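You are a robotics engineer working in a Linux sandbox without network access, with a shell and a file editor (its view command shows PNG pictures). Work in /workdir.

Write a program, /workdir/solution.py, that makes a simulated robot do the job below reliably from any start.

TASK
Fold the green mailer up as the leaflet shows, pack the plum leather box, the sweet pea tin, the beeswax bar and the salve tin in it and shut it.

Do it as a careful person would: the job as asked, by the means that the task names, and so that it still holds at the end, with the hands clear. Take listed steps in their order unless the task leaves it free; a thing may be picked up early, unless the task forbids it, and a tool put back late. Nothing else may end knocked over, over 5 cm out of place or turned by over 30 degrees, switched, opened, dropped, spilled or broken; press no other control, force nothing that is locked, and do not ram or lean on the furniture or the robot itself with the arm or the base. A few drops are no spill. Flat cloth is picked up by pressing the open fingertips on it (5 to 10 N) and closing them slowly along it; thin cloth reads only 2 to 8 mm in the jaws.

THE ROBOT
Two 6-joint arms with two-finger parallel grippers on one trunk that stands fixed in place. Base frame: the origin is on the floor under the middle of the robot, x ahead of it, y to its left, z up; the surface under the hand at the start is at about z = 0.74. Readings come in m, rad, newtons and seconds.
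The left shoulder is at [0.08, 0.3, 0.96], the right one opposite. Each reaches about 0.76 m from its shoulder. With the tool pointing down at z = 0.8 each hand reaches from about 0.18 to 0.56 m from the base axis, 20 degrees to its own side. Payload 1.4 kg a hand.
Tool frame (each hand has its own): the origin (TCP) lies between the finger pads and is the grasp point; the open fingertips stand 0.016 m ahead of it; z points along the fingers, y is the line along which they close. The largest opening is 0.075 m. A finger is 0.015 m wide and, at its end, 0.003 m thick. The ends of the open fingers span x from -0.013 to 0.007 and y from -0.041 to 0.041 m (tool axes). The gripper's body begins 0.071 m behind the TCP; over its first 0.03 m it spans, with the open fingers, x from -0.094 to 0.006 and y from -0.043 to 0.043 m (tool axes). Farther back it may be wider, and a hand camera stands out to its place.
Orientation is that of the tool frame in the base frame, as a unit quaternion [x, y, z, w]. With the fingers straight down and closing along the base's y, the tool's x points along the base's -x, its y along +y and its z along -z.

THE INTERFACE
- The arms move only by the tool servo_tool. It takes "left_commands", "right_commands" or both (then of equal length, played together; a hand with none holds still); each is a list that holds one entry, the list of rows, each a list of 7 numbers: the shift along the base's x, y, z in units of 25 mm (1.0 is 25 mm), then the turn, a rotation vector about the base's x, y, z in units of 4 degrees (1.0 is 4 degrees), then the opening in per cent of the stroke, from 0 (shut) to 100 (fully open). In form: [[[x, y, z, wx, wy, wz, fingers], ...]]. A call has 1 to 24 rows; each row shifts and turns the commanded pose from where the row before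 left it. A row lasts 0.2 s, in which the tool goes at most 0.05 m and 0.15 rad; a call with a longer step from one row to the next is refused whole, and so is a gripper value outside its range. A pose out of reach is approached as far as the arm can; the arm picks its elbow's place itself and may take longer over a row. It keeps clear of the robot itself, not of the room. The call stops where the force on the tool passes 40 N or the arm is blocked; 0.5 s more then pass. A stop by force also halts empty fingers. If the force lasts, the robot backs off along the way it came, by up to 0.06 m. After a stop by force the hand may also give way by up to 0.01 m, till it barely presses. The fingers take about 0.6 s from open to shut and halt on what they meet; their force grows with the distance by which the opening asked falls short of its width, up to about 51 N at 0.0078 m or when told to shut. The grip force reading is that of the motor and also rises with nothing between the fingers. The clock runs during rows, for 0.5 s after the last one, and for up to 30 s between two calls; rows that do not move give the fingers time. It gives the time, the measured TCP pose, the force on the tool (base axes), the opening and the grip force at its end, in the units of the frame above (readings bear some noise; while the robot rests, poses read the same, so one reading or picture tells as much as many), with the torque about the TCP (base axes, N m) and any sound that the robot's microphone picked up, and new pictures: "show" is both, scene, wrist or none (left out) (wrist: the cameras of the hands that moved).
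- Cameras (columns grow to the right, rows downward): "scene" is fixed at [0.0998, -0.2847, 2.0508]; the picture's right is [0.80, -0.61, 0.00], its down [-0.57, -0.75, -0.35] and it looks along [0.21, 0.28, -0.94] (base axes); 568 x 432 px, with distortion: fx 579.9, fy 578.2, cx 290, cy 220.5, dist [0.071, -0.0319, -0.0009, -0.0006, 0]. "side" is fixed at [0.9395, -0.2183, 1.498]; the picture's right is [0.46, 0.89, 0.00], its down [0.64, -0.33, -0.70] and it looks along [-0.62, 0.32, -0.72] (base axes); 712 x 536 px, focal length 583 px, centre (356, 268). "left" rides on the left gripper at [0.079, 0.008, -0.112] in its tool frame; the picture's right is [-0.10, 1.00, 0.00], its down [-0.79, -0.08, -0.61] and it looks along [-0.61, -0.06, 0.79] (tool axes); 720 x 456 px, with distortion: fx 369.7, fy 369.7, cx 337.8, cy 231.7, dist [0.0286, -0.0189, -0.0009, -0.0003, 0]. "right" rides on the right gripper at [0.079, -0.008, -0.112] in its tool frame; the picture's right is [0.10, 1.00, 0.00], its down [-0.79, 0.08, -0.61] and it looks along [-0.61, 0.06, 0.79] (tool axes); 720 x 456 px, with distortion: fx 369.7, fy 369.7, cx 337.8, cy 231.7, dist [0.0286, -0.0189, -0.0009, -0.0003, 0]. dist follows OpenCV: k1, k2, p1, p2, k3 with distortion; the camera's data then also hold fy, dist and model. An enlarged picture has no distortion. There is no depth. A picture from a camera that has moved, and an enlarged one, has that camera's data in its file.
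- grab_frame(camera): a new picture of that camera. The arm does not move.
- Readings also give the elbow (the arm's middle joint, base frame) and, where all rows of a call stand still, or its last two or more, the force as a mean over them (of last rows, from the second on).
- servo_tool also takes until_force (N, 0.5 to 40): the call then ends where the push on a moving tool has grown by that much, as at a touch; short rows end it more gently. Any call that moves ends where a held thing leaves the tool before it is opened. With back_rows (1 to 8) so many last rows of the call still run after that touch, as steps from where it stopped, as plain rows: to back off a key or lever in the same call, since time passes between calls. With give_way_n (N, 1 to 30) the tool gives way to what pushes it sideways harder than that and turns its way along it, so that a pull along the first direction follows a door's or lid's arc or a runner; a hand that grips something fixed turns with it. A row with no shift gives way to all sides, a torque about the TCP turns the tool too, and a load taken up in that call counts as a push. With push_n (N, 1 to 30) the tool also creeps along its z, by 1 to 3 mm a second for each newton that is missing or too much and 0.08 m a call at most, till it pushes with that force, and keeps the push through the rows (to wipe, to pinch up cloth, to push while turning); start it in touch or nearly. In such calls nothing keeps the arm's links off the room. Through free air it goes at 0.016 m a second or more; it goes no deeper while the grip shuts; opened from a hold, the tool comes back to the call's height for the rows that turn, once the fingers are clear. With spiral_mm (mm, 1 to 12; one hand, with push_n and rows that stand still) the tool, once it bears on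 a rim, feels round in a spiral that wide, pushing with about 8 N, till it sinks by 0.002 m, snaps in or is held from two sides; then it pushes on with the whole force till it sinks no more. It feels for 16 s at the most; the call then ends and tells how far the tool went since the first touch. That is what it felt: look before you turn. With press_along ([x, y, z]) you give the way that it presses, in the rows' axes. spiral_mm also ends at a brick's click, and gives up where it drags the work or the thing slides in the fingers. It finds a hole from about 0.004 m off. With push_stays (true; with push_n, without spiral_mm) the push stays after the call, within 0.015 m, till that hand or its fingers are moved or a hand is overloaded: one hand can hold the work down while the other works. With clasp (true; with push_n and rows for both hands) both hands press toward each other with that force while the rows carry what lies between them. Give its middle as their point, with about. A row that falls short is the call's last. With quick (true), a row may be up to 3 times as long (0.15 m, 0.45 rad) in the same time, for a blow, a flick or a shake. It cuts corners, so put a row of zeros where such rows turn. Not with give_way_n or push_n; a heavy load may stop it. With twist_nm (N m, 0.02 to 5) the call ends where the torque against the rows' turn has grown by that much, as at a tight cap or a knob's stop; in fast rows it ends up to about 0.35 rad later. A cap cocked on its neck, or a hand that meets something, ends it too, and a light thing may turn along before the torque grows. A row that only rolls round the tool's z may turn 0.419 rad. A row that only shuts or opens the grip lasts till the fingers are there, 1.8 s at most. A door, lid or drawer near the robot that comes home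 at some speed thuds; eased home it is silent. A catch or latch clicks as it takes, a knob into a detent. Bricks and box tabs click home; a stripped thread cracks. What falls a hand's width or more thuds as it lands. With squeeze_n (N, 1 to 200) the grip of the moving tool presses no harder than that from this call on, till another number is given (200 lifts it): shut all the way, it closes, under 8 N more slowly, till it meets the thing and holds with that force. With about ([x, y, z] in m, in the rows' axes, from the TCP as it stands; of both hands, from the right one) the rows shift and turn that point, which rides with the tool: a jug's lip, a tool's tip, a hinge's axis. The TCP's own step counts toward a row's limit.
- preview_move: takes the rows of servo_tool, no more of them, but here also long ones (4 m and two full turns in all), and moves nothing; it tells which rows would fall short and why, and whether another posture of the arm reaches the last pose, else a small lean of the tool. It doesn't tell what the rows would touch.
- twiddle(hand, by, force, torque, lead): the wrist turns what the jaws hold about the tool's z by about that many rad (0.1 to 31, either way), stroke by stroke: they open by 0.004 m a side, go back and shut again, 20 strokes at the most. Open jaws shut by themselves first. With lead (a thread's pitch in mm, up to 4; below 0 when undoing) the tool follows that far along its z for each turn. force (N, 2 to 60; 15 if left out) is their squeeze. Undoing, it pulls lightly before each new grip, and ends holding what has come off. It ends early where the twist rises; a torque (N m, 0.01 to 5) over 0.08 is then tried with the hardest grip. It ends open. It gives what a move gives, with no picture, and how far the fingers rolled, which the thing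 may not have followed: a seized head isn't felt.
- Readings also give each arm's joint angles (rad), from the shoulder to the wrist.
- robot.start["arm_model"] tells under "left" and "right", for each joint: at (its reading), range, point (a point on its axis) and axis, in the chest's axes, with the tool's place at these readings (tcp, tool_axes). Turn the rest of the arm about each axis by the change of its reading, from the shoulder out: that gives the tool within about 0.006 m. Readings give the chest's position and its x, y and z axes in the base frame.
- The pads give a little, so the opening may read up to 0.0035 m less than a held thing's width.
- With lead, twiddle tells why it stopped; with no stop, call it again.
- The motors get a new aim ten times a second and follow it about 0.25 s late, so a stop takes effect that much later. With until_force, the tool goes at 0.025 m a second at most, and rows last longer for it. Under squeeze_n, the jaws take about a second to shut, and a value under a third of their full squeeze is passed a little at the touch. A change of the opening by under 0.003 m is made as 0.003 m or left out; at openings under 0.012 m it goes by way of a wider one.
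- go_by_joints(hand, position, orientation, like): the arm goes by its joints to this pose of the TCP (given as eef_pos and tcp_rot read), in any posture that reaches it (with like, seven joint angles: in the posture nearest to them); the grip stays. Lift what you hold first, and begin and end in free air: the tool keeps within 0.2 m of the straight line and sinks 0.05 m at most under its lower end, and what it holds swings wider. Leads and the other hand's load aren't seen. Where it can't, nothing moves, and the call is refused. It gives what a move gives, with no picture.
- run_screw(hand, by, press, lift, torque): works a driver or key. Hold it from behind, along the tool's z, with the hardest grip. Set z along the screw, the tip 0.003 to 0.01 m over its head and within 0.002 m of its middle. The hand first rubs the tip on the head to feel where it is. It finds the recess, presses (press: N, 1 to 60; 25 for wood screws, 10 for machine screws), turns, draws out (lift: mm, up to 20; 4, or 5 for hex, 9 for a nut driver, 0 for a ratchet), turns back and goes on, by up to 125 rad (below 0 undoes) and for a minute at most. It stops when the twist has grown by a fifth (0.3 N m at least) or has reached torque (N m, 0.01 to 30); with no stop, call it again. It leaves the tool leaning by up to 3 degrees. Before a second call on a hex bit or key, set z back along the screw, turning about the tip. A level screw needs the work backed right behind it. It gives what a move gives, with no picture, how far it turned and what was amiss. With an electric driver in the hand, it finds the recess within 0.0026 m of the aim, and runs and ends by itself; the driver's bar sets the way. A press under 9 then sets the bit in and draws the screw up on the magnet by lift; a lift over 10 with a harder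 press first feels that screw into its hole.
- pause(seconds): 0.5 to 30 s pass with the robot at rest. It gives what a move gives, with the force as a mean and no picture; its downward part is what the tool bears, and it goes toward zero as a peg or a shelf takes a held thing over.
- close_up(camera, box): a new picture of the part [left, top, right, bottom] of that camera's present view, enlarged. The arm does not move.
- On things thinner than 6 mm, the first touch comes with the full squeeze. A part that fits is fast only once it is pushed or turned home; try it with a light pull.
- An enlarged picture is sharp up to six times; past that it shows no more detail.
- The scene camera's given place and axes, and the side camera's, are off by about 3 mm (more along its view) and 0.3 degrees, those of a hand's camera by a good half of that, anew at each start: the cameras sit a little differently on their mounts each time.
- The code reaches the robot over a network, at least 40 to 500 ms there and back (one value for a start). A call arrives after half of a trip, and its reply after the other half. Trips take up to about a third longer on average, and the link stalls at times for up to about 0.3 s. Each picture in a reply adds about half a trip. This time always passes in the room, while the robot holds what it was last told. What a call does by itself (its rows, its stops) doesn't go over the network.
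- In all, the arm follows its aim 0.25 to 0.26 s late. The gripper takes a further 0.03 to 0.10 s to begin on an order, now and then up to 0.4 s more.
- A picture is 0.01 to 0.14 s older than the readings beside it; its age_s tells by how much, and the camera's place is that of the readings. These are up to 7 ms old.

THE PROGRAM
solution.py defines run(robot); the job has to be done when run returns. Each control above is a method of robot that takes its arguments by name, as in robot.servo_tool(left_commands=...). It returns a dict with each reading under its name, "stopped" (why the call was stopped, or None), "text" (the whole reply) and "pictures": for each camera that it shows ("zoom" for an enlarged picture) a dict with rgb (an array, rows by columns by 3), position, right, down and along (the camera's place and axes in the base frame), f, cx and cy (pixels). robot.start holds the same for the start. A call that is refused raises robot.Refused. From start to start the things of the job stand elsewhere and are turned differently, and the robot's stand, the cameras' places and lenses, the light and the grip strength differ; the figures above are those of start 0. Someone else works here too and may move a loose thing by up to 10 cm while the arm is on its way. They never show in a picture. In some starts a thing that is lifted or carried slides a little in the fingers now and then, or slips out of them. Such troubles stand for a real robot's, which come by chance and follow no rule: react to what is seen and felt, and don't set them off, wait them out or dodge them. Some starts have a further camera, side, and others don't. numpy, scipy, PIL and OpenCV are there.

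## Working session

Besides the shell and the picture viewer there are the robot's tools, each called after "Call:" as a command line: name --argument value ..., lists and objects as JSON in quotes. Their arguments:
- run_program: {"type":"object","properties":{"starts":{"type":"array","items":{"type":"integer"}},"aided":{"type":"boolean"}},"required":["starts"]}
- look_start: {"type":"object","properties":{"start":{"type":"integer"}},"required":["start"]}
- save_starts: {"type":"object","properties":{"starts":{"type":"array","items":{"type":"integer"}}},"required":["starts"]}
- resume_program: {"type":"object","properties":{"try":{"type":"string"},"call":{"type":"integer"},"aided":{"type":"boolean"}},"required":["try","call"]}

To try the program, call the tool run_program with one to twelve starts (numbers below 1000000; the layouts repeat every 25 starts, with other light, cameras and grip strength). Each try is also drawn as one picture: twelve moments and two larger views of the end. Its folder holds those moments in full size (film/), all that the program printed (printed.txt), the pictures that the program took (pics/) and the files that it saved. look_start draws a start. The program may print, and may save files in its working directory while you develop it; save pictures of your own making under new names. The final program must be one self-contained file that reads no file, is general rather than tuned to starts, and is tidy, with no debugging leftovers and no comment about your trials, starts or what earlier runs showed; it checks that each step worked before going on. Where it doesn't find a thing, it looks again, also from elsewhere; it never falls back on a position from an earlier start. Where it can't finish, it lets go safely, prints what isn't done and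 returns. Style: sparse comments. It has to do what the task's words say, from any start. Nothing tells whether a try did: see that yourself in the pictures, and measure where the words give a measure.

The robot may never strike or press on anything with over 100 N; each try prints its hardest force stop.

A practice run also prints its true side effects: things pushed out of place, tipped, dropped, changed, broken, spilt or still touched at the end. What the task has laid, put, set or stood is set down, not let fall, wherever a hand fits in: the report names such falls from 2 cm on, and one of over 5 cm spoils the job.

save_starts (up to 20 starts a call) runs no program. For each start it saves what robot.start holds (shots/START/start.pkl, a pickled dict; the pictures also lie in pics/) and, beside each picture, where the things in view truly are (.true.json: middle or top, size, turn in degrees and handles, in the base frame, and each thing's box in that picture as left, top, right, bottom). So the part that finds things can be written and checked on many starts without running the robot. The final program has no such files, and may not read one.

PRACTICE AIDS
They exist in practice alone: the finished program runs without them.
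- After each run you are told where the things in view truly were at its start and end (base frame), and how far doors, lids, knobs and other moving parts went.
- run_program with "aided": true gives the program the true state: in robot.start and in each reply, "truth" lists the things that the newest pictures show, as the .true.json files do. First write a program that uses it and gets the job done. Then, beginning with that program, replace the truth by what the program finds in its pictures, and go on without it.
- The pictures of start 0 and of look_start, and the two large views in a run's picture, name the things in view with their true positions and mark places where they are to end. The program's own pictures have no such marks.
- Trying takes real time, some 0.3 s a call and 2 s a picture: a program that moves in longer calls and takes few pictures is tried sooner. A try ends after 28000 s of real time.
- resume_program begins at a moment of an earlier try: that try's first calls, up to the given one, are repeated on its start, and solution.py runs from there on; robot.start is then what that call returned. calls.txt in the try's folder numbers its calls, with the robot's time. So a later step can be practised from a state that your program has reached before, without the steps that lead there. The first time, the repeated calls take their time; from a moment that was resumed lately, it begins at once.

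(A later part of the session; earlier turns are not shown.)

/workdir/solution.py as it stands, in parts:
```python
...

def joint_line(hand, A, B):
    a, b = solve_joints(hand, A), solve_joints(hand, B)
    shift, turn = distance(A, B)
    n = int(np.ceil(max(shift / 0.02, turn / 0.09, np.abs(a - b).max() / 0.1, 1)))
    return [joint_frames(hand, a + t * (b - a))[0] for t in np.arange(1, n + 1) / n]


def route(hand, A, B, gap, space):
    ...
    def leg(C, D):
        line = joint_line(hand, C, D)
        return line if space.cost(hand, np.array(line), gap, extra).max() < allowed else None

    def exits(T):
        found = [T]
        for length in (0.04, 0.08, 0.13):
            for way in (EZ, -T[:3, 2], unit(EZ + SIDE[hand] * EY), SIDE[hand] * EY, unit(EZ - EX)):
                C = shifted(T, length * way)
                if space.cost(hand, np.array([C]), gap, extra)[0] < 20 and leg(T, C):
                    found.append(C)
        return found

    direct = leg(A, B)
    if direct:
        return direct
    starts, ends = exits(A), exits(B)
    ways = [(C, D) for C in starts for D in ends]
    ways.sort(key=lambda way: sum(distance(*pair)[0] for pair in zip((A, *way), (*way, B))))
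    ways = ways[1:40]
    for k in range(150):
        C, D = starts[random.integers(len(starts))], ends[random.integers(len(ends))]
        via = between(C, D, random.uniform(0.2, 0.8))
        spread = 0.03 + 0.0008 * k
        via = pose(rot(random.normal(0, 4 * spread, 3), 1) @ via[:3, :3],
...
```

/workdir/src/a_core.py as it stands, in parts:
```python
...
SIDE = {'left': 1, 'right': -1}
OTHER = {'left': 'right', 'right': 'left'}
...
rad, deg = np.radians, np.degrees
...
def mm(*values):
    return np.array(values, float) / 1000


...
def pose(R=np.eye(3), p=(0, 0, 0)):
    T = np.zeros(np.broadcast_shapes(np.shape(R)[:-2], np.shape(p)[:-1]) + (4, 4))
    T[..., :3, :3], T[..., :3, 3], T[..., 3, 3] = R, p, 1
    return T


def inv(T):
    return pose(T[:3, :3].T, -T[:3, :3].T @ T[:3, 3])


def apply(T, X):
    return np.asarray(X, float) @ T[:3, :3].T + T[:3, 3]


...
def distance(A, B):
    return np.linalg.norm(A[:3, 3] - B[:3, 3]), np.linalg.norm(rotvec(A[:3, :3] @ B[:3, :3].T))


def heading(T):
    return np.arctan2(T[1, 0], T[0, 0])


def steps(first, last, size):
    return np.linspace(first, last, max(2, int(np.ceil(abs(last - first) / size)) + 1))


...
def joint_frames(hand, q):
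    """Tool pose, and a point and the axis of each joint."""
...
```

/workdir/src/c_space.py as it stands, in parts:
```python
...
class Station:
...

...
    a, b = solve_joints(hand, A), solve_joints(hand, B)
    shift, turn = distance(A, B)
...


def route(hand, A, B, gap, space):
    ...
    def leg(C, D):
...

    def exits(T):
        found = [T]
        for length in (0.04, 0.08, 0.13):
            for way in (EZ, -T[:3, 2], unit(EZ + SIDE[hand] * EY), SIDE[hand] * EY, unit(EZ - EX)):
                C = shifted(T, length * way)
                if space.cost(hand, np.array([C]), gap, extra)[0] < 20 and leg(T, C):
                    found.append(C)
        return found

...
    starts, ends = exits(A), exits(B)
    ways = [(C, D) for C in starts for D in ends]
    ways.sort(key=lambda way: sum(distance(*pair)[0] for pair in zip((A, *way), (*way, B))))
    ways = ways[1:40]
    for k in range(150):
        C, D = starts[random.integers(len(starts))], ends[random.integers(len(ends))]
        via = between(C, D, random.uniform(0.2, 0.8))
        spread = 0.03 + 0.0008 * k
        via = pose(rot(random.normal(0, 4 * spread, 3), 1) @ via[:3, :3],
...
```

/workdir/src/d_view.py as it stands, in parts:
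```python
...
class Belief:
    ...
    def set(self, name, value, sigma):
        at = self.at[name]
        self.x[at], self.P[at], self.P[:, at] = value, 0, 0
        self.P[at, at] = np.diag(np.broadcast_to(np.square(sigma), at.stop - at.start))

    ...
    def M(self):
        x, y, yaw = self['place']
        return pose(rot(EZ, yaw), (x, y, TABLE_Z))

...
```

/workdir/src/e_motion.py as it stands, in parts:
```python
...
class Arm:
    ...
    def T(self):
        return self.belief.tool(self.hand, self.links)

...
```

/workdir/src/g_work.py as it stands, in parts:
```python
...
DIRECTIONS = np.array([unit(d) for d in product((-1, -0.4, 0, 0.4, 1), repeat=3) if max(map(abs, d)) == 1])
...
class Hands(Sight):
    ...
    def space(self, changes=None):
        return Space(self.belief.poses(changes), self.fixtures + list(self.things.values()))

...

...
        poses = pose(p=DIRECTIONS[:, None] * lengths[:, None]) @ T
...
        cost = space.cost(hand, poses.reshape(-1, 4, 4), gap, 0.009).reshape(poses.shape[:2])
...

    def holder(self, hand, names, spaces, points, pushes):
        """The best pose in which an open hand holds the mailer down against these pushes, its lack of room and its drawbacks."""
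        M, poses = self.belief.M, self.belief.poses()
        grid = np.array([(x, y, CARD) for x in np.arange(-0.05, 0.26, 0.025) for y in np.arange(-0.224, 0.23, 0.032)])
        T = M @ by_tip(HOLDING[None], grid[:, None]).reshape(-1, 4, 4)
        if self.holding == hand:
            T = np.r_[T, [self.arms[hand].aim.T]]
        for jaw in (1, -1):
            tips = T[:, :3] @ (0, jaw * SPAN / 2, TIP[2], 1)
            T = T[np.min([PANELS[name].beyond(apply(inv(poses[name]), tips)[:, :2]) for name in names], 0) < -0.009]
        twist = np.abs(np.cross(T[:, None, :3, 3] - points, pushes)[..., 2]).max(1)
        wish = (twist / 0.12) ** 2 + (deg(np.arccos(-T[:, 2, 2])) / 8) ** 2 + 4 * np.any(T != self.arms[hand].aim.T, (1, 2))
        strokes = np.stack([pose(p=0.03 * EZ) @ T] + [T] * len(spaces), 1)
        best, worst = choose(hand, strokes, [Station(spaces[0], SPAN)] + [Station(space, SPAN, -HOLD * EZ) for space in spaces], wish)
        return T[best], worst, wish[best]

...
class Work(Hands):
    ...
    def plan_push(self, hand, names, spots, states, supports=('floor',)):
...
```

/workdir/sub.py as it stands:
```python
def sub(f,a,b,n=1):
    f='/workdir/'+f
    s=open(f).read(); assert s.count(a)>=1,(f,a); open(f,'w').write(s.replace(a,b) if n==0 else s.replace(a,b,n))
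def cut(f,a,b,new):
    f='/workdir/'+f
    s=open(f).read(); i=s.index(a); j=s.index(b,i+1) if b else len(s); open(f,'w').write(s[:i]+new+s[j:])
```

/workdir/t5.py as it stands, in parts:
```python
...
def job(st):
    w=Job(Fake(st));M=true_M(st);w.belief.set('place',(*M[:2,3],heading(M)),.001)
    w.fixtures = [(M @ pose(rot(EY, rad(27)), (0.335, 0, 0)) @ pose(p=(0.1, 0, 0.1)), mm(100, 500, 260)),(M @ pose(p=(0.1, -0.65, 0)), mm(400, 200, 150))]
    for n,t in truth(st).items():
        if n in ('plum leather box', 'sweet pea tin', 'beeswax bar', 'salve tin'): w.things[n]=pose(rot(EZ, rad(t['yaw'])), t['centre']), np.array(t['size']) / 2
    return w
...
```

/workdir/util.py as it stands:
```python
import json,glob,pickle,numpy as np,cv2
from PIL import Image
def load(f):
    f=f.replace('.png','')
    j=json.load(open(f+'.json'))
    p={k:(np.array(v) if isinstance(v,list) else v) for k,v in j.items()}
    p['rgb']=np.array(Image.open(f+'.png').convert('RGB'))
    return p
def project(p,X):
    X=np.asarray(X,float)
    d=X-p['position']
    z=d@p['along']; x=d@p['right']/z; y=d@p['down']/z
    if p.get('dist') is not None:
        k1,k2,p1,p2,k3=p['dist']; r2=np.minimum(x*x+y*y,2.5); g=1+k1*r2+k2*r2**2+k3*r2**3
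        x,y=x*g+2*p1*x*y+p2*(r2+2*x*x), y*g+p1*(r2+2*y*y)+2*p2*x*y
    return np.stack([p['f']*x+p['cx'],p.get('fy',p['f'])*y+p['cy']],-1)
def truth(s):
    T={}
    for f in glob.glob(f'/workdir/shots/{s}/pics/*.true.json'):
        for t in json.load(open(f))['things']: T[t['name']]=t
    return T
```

```bash
cd /workdir; sed -n '/backpry/,$p' runs/025_start16/log.txt | cut -c1-170; grep -v "^[0-9]\|force" runs/025_start5/log.txt | sed -n '/backpry/,$p' | cut -c1-170
```

```text
CHECKPOINT backpry 24 t=30.4 19:32:23 cpu 4
   plan right 0 0 4.0 [-25.  64.  19.]
25 34s l [50, 61, 34] e[0, -2, 1] F[-1, 1, -3] g70  
26 38s l [-28, 64, 30] e[-3, 0, -3] F[5, -2, -1] g70 r [100, -132, 42] e[0, 0, -2] F[-6, -3, 0] g75  
27 39s l [-29, 65, 8] e[-4, 1, -4] F[0, 1, 2] g70  
28 42s l [-30, 63, 3] e[-5, -1, 0] F[-2, 3, 22] g70  
   LOOK [157, 135] 29 42s dM [0.9, 0.2] -0.1  Rbe:14
30 43s r [97, -134, 20] e[-3, -1, -6] F[2, 0, 1] g75  
31 44s r [98, -134, 22] e[-1, -1, -3] F[0, -1, -1] g75  
32 45s r [102, -132, 29] e[2, 1, 4] F[2, 0, -2] g75  
33 47s r [97, -134, 5] e[-3, -1, -6] F[-2, -2, 2] g75  
34 48s r [99, -133, 2] e[-1, 0, -2] F[-1, -1, 4] g75  
35 50s r [99, -134, 1] e[-1, -1, -2] F[6, 2, 5] g60  
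36 54s r [80, -135, 31] e[1, -2, -1] F[1, 1, 1] g60  
   MID 37 54s dM [0.9, 0.2] -0.1  Rbe:13 back:65(-0)
      force right [-2.   0.1  2.5] ff [0. 0. 1.]
38 57s r [92, -136, 19] e[-2, -3, -2] F[-5, -4, 0] g60  
39 58s r [97, -134, 24] e[3, -1, 3] F[1, 1, 0] g75  
40 60s r [73, -133, 57] e[0, 0, 2] F[4, 1, -1] g75  
   LOOK [918, 836] 44 60s dM [1.2, 0.1] 0.2  Rbe:14 back:24
CHECKPOINT backhoist 44 t=59.6 19:34:14 cpu 5
   plan right 7 0 4.3 [-25. -64.  19.]
45 64s l [-27, 63, 34] e[-2, -1, 1] F[0, 0, -3] g70  
46 70s r [217, -146, 55] e[-4, -2, -5] F[-6, 0, 2] g0  
47 71s r [218, -144, 56] e[-3, -1, -4] F[-9, 0, 4] g0  
48 76s l [-28, -65, 30] e[-3, -1, -3] F[-5, 6, 1] g70  
49 77s l [-29, -63, 7] e[-4, 1, -5] F[-1, 1, 2] g70  
50 80s l [-25, -65, 2] e[0, -1, -1] F[-4, 3, 21] g70  
   LOOK [106, 5] 51 80s dM [0.3, -1.0] 0.2  Rbe:14 Rwing:-1 back:19(24) lid:-1
52 82s r [220, -117, 48] e[1, -1, 0] F[-10, -1, 5] g0  
53 86s r [63, -116, 159] e[-5, 1, -1] F[9, -1, -1] g0  
   MID 54 86s dM [0.3, -1.0] 0.2  Rbe:14 Rwing:-2(-0) back:17(24) lid:-2
      force right [ 0.8  0.7 -0.5] ff [-1.3 -0.  -0. ]
55 91s r [220, -116, 80] e[1, 0, 2] F[10, 2, -4] g0  
   LOOK [965, 888] 59 91s dM [1.1, -0.2] -0.1  Rbe:14 Rwing:-2(-0) back:17 lid:-2
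CHECKPOINT half 59 t=90.8 19:36:15 cpu 7
   steer left 224.7655774826167
   plan right 58 0 16.1 [-22. 194.  18.]
   steer left 119.48262113416675
   plan right 58 0 18.0 [-22. 194.  18.]
   steer left 100.76427615167802
   plan right 58 0 20.2 [-22. 194.  18.]
60 100s l [-26, -66, 35] e[-2, -2, 2] F[-1, 1, -2] g70  
61 105s l [-30, 192, 32] e[-5, 0, -1] F[6, 0, -2] g70 r [199, -144, 17] e[-4, -1, -7] F[-1, 0, 2] g0  
62 107s l [-28, 192, 9] e[-2, 0, -3] F[0, 0, 2] g70  
63 109s l [-26, 192, 4] e[-1, 0, 1] F[-4, 0, 24] g70  
   LOOK [119, 100] 64 109s dM [2.1, 1.0] 0.9  Rbe:14 Rwing:-2(-0) back:18 lid:-2
65 111s r [200, -119, 8] e[-2, -4, -4] F[1, -2, 2] g0  
66 113s r [172, -114, 81] e[-3, 1, 2] F[7, 0, -5] g0  
   MID 67 113s dM [2.1, 1.0] 0.9 tilt3 Lbe:1 Lfe:3(0) Louter:3(-0) Rbe:14 Rwing:5(-0) back:36(17)
      force right [-0.4 -0.3 -1.8] ff [-0.9 -0.   1. ]
68 116s r [128, -88, 117] e[1, -2, -3] F[-7, 1, 0] g0  
   MID 69 116s dM [2.0, 2.0] 0.9 tilt8 Lbe:-2(0) Lfe:3(0) Louter:4(-0) Ltop:4(-0) Rbe:14 Rwing:3(-0) back:57(17) lid:2(-1)
      force right [1.7 2.6 1.2] ff [-1.3 -0.   0.6]
70 118s r [70, -43, 135] e[-1, 0, 0] F[3, -1, -3] g0  
   MID 71 118s dM [-0.9, 0.7] -0.1  Lbe:-1 Lfe:1 Rbe:14 Rwing:1 back:89(17) lid:5(-1)
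      force right [-1.   0.4  0.1] ff [-1.5  0.  -0. ]
72 121s r [8, -20, 122] e[-4, 0, -1] F[10, 2, 0] g0  
   MID 73 121s dM [-0.9, 0.7] -0.1 tilt1 Lbe:-1 Lfe:1 Louter:1 Rbe:14? Rwing:1 back:116(17) lid:6(-1)
      force right [-0.9 -0.2 -0.7] ff [-1.5 -0.  -0.7]
74 123s r [-33, -22, 86] e[4, -2, 0] F[9, 2, 1] g0  
   MID 75 123s dM [-0.9, 0.7] -0.1  Lbe:-2(0) Lfe:1 Rbe:14? Rwing:1 back:136(17) lid:11(-1)
      force right [-2.1  0.6 -2.1] ff [-1.1  0.  -1.4]
76 125s r [-56, -18, 41] e[7, 2, 7] F[6, 1, 2] g0  
   MID 77 125s dM [-0.9, 0.7] -0.1  Lbe:-8(0) Lfe:1 Rbe:14? Rwing:1 back:140(17) lid:49(-1)
      force right [-1.6  0.8 -3.4] ff [-0.4 -0.  -1.8]
78 126s r [-58, -18, 38] e[5, 2, 5] F[4, 0, 2] g0  
   MID 79 126s dM [-0.9, 0.7] -0.1  Lbe:-11(0) Lfe:1 Rbe:14? Rwing:1 back:141(17) lid:49(-1)
      force right [-1.5 -0.2 -3.1] ff [-0.7  0.  -2.8]
80 130s r [115, -57, 132] e[0, 4, 1] F[8, -1, -1] g0  
   LOOK [585, 454] 84 130s dM [1.2, 0.4] -0.3  Lbe:-1 Lfe:1 Rbe:-2(9) Rwing:1 back:82(96) lid:25(3)
CHECKPOINT back 84 t=130.3 19:38:45 cpu 14
END 19:38:45 cpu 14
CHECKPOINT backpry 24 t=30.5 19:32:22 cpu 4
   plan left 0 0 4.0 [-50. -64.  19.]
   LOOK [162, 139] 29 42s dM [1.8, 1.0] 0.2  Lbe:15
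   MID 37 54s dM [0.8, 1.0] 0.2  Lbe:15 back:65(-0)
   LOOK [906, 832] 44 60s dM [1.2, 0.9] 0.5  Lbe:15 back:24
CHECKPOINT backhoist 44 t=60.0 19:34:14 cpu 5
   plan left 7 0 4.3 [-25.  64.  19.]
   LOOK [97, 7] 50 78s dM [1.3, 0.9] 0.5  Lbe:15 Lwing:-1 back:18(24) lid:-1
   MID 53 85s dM [1.3, 1.9] 0.5  Lbe:15 Lwing:-2(-0) back:17(24) lid:-2(-0)
   LOOK [776, 679] 58 89s dM [1.9, 1.4] 0.6  Lbe:15 Lwing:-2(-0) back:18 lid:-2
CHECKPOINT half 58 t=88.9 19:36:07 cpu 7
   steer left 62.78409317090106
   steer right 205.81113849994503
   steer left 62.78409317090106
   steer right 126.7471064779954
   steer left 62.78409317090106
   steer right 85.95593863490521
Traceback (most recent call last):
  File "solution.py", line 1382, in run
    try: f(robot)
         ~^^^^^^^
  File "solution.py", line 1413, in run
    x.push(best_plan((x.plan_push(h,('lid',h+' wing'),[mm(200,s*np.interp(a,(50,105),(115,y)),0) for a in A],S,(OTHER[h]+' outer',OTHER[h]+' inner')) for y in (20,60,90) 
           ~~~~~~~~~^^^^^^^^^^^^^^^^^^^^^^^^^^^^^^^^^^^^^^^^^^^^^^^^^^^^^^^^^^^^^^^^^^^^^^^^^^^^^^^^^^^^^^^^^^^^^^^^^^^^^^^^^^^^^^^^^^^^^^^^^^^^^^^^^^^^^^^^^^^^^^^^^^^^^^
  File "solution.py", line 1001, in best_plan
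    raise Failure(f'no hand can get at the {what}')
<run_path>.Failure: no hand can get at the lid

END 19:36:12 cpu 12
```

```bash
cd /workdir
python - <<'EOF'
from sub import *
C='src/c_space.py'
sub(C,"def joint_line(hand, A, B):","def joint_line(hand, A, B, step=0.02):")
sub(C,"n = int(np.ceil(max(shift / 0.02, turn / 0.09, np.abs(a - b).max() / 0.1, 1)))\n    return [joint_frames(hand, a + t * (b - a))[0] for t in np.arange(1, n + 1) / n]",
"n = int(np.ceil(max(shift, 0.22 * turn, 0.2 * np.abs(a - b).max(), step) / step))\n    return joint_frames(hand, a + np.arange(1, n + 1)[:, None] / n * (b - a))[0]")
sub(C,'''        line = joint_line(hand, C, D)
        return line if space.cost(hand, np.array(line), gap, extra).max() < allowed else None
''','''        return all(space.cost(hand, joint_line(hand, C, D, step), gap, extra).max() < allowed for step in (0.04, 0.008))
''')
sub(C,'''    direct = leg(A, B)
    if direct:
        return direct
''','''    if leg(A, B):
        return list(joint_line(hand, A, B))
''')
G='src/g_work.py'
cut(G,"    def way_off(","    def holder(",'''    def way_off(self, hand, T, gap, space):
        """The nearest free pose to which a hand gets straight from where it touches."""
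        lengths = np.arange(0.007, 0.08, 0.007)
        poses = pose(p=DIRECTIONS[:, None] * lengths[:, None]) @ T
        near = space.cost(hand, poses[:, 1], gap, 0.009)
        poses = poses[np.argsort(near)[:30]]
        cost = space.cost(hand, poses.reshape(-1, 4, 4), gap, 0.009).reshape(poses.shape[:2])
        total = np.cumsum(cost, 1) / 4 + 6 * cost + 400 * lengths + 3 * (poses[:, -1:, :3, 3] - T[:3, 3]) @ T[:3, 2] / lengths[-1]
        return poses[:, 2:].reshape(-1, 4, 4)[total[:, 2:].argmin()]

''')
EOF
cat > t7.py <<'EOF'
from t5 import *
import dev
dev.log=lambda *a:None
os_=dev.steer
def st_(h,S):
    r=os_(h,S); L.append(r[0] and ([round(s.space.cost(h,T[None],0,push=s.push)[0]) for s,T in zip(S,r[0])], [round(deg(distance(A,B)[1])) for A,B in zip(r[0],r[0][1:])])); return r
dev.steer=st_
for st in (2,16,5,8,0,20,1,4):
  w=job(st);M=w.belief.M;print(st,M[:2,3],round(deg(heading(M))))
  w.belief.set('back',rad(24),.01)
  A=steps(22,141,12);S=[{'back':a} for a in A]
  for h,s in SIDE.items():
    row=[]
    for sp in ((200,112),(170,110),(225,112)):
      L=[];t=time.time();p=w.plan_push(h,(h+' wing','lid','tuck'),[mm(sp[0]+(170-sp[0])*k,s*(sp[1]-30*k),0) for k in np.interp(A,(60,120),(0,1))],S,(OTHER[h]+' outer',OTHER[h]+' inner')); row.append((sp,p and (round(p.cost),(apply(inv(M),p.entry.T[:3,3])*1000).round().tolist()),len(L)))
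    print('  ',h,*row,round(time.time()-t,1))
    if not p: print('      ',L[-1])
EOF
python t7.py
```

```text
2 [0.376 0.053] -3
   left ((200, 112), (73, [150.0, 168.0, 53.0]), 1) ((170, 110), (49, [161.0, 170.0, 46.0]), 1) ((225, 112), (63, [245.0, 141.0, 57.0]), 1) 0.8
   right ((200, 112), None, 1) ((170, 110), (38, [148.0, -159.0, 41.0]), 1) ((225, 112), (81, [201.0, -183.0, 68.0]), 1) 0.7
16 [0.422 0.034] -5
   left ((200, 112), None, 1) ((170, 110), None, 1) ((225, 112), None, 1) 0.6
       ([80, 22, 14, 15, 41, 40, 3, 0, 0, 0, 0], [18, 14, 10, 11, 13, 21, 10, 9, 5, 3])
   right ((200, 112), (62, [181.0, -178.0, 57.0]), 1) ((170, 110), (47, [187.0, -171.0, 48.0]), 1) ((225, 112), (43, [222.0, -180.0, 68.0]), 1) 0.7
5 [ 0.435 -0.029] 3
   left ((200, 112), (64, [196.0, 154.0, 47.0]), 1) ((170, 110), (50, [183.0, 161.0, 41.0]), 1) ((225, 112), (62, [219.0, 179.0, 66.0]), 1) 0.7
   right ((200, 112), None, 1) ((170, 110), (43, [161.0, -169.0, 46.0]), 1) ((225, 112), None, 1) 0.6
       ([68, 36, 19, 15, 45, 35, 1, 0, 0, 0, 0], [9, 11, 9, 16, 8, 19, 11, 8, 5, 2])
8 [ 0.434 -0.129] -11
   left ((200, 112), None, 1) ((170, 110), (42, [171.0, 168.0, 44.0]), 1) ((225, 112), None, 1) 0.5
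       ([145, 140, 95, 32, 36, 30, 18, 1, 0, 0, 0], [17, 14, 11, 13, 15, 5, 10, 10, 8, 6])
   right ((200, 112), None, 1) ((170, 110), (41, [139.0, -156.0, 38.0]), 1) ((225, 112), None, 1) 0.7
       ([84, 23, 16, 13, 25, 22, 0, 0, 0, 0, 0], [19, 18, 16, 7, 19, 10, 9, 8, 4, 3])
0 [0.307 0.091] 25
   left ((200, 112), (63, [178.0, 181.0, 79.0]), 1) ((170, 110), (50, [150.0, 162.0, 56.0]), 1) ((225, 112), (48, [244.0, 137.0, 67.0]), 1) 0.9
   right ((200, 112), None, 1) ((170, 110), (92, [161.0, -170.0, 45.0]), 1) ((225, 112), None, 1) 0.6
       ([67, 24, 11, 12, 37, 36, 5, 0, 0, 0, 0], [22, 8, 0, 12, 11, 17, 11, 9, 6, 2])
20 [0.453 0.027] 27
   left ((200, 112), None, 2) ((170, 110), None, 2) ((225, 112), None, 2) 1.5
       ([16, 5, 3, 0, 0, 0, 0, 0, 0, 0, 0], [14, 11, 11, 9, 8, 7, 6, 4, 3, 0])
   right ((200, 112), None, 1) ((170, 110), None, 1) ((225, 112), None, 1) 0.6
       ([257, 184, 136, 110, 138, 186, 236, 148, 0, 0, 0], [14, 18, 21, 12, 21, 21, 13, 8, 7, 4])
1 [0.306 0.019] -25
   left ((200, 112), None, 1) ((170, 110), None, 2) ((225, 112), None, 2) 1.6
       ([59, 53, 51, 23, 7, 26, 0, 0, 0, 0, 0], [5, 3, 20, 22, 13, 6, 7, 8, 4, 2])
   right ((200, 112), None, 1) ((170, 110), None, 1) ((225, 112), (45, [236.0, -147.0, 106.0]), 1) 0.8
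4 [ 0.302 -0.008] -4
   left ((200, 112), (81, [152.0, 167.0, 55.0]), 1) ((170, 110), (42, [145.0, 158.0, 41.0]), 1) ((225, 112), (63, [202.0, 165.0, 85.0]), 1) 0.8
   right ((200, 112), (59, [181.0, -178.0, 57.0]), 1) ((170, 110), (44, [151.0, -162.0, 42.0]), 1) ((225, 112), (44, [242.0, -136.0, 57.0]), 1) 0.8
```

```bash
cd /workdir; ls; wc -l src/*.py exp.py
```

```text
__pycache__
blank.py
cal1.pkl
cal1.py
cal2.py
cal3.pkl
cal3.py
cal4.py
cal5.py
cal6.py
cal7.py
dev.py
exp.py
geo.py
grip.py
ident.py
kin.py
last.sh
log.txt
ls_truth.py
mk.sh
mont.py
old
pics
plate.py
runs
shots
solution.py
src
start0
sub.py
t1.py
t2.py
t3.py
t4.py
t5.py
t6.py
t7.py
util.py
  139 src/a_core.py
   89 src/b_model.py
  231 src/c_space.py
  280 src/d_view.py
  175 src/e_motion.py
   38 src/f_sight.py
  297 src/g_work.py
   41 src/h_job.py
   97 src/x_base.py
   28 exp.py
 1415 total
```

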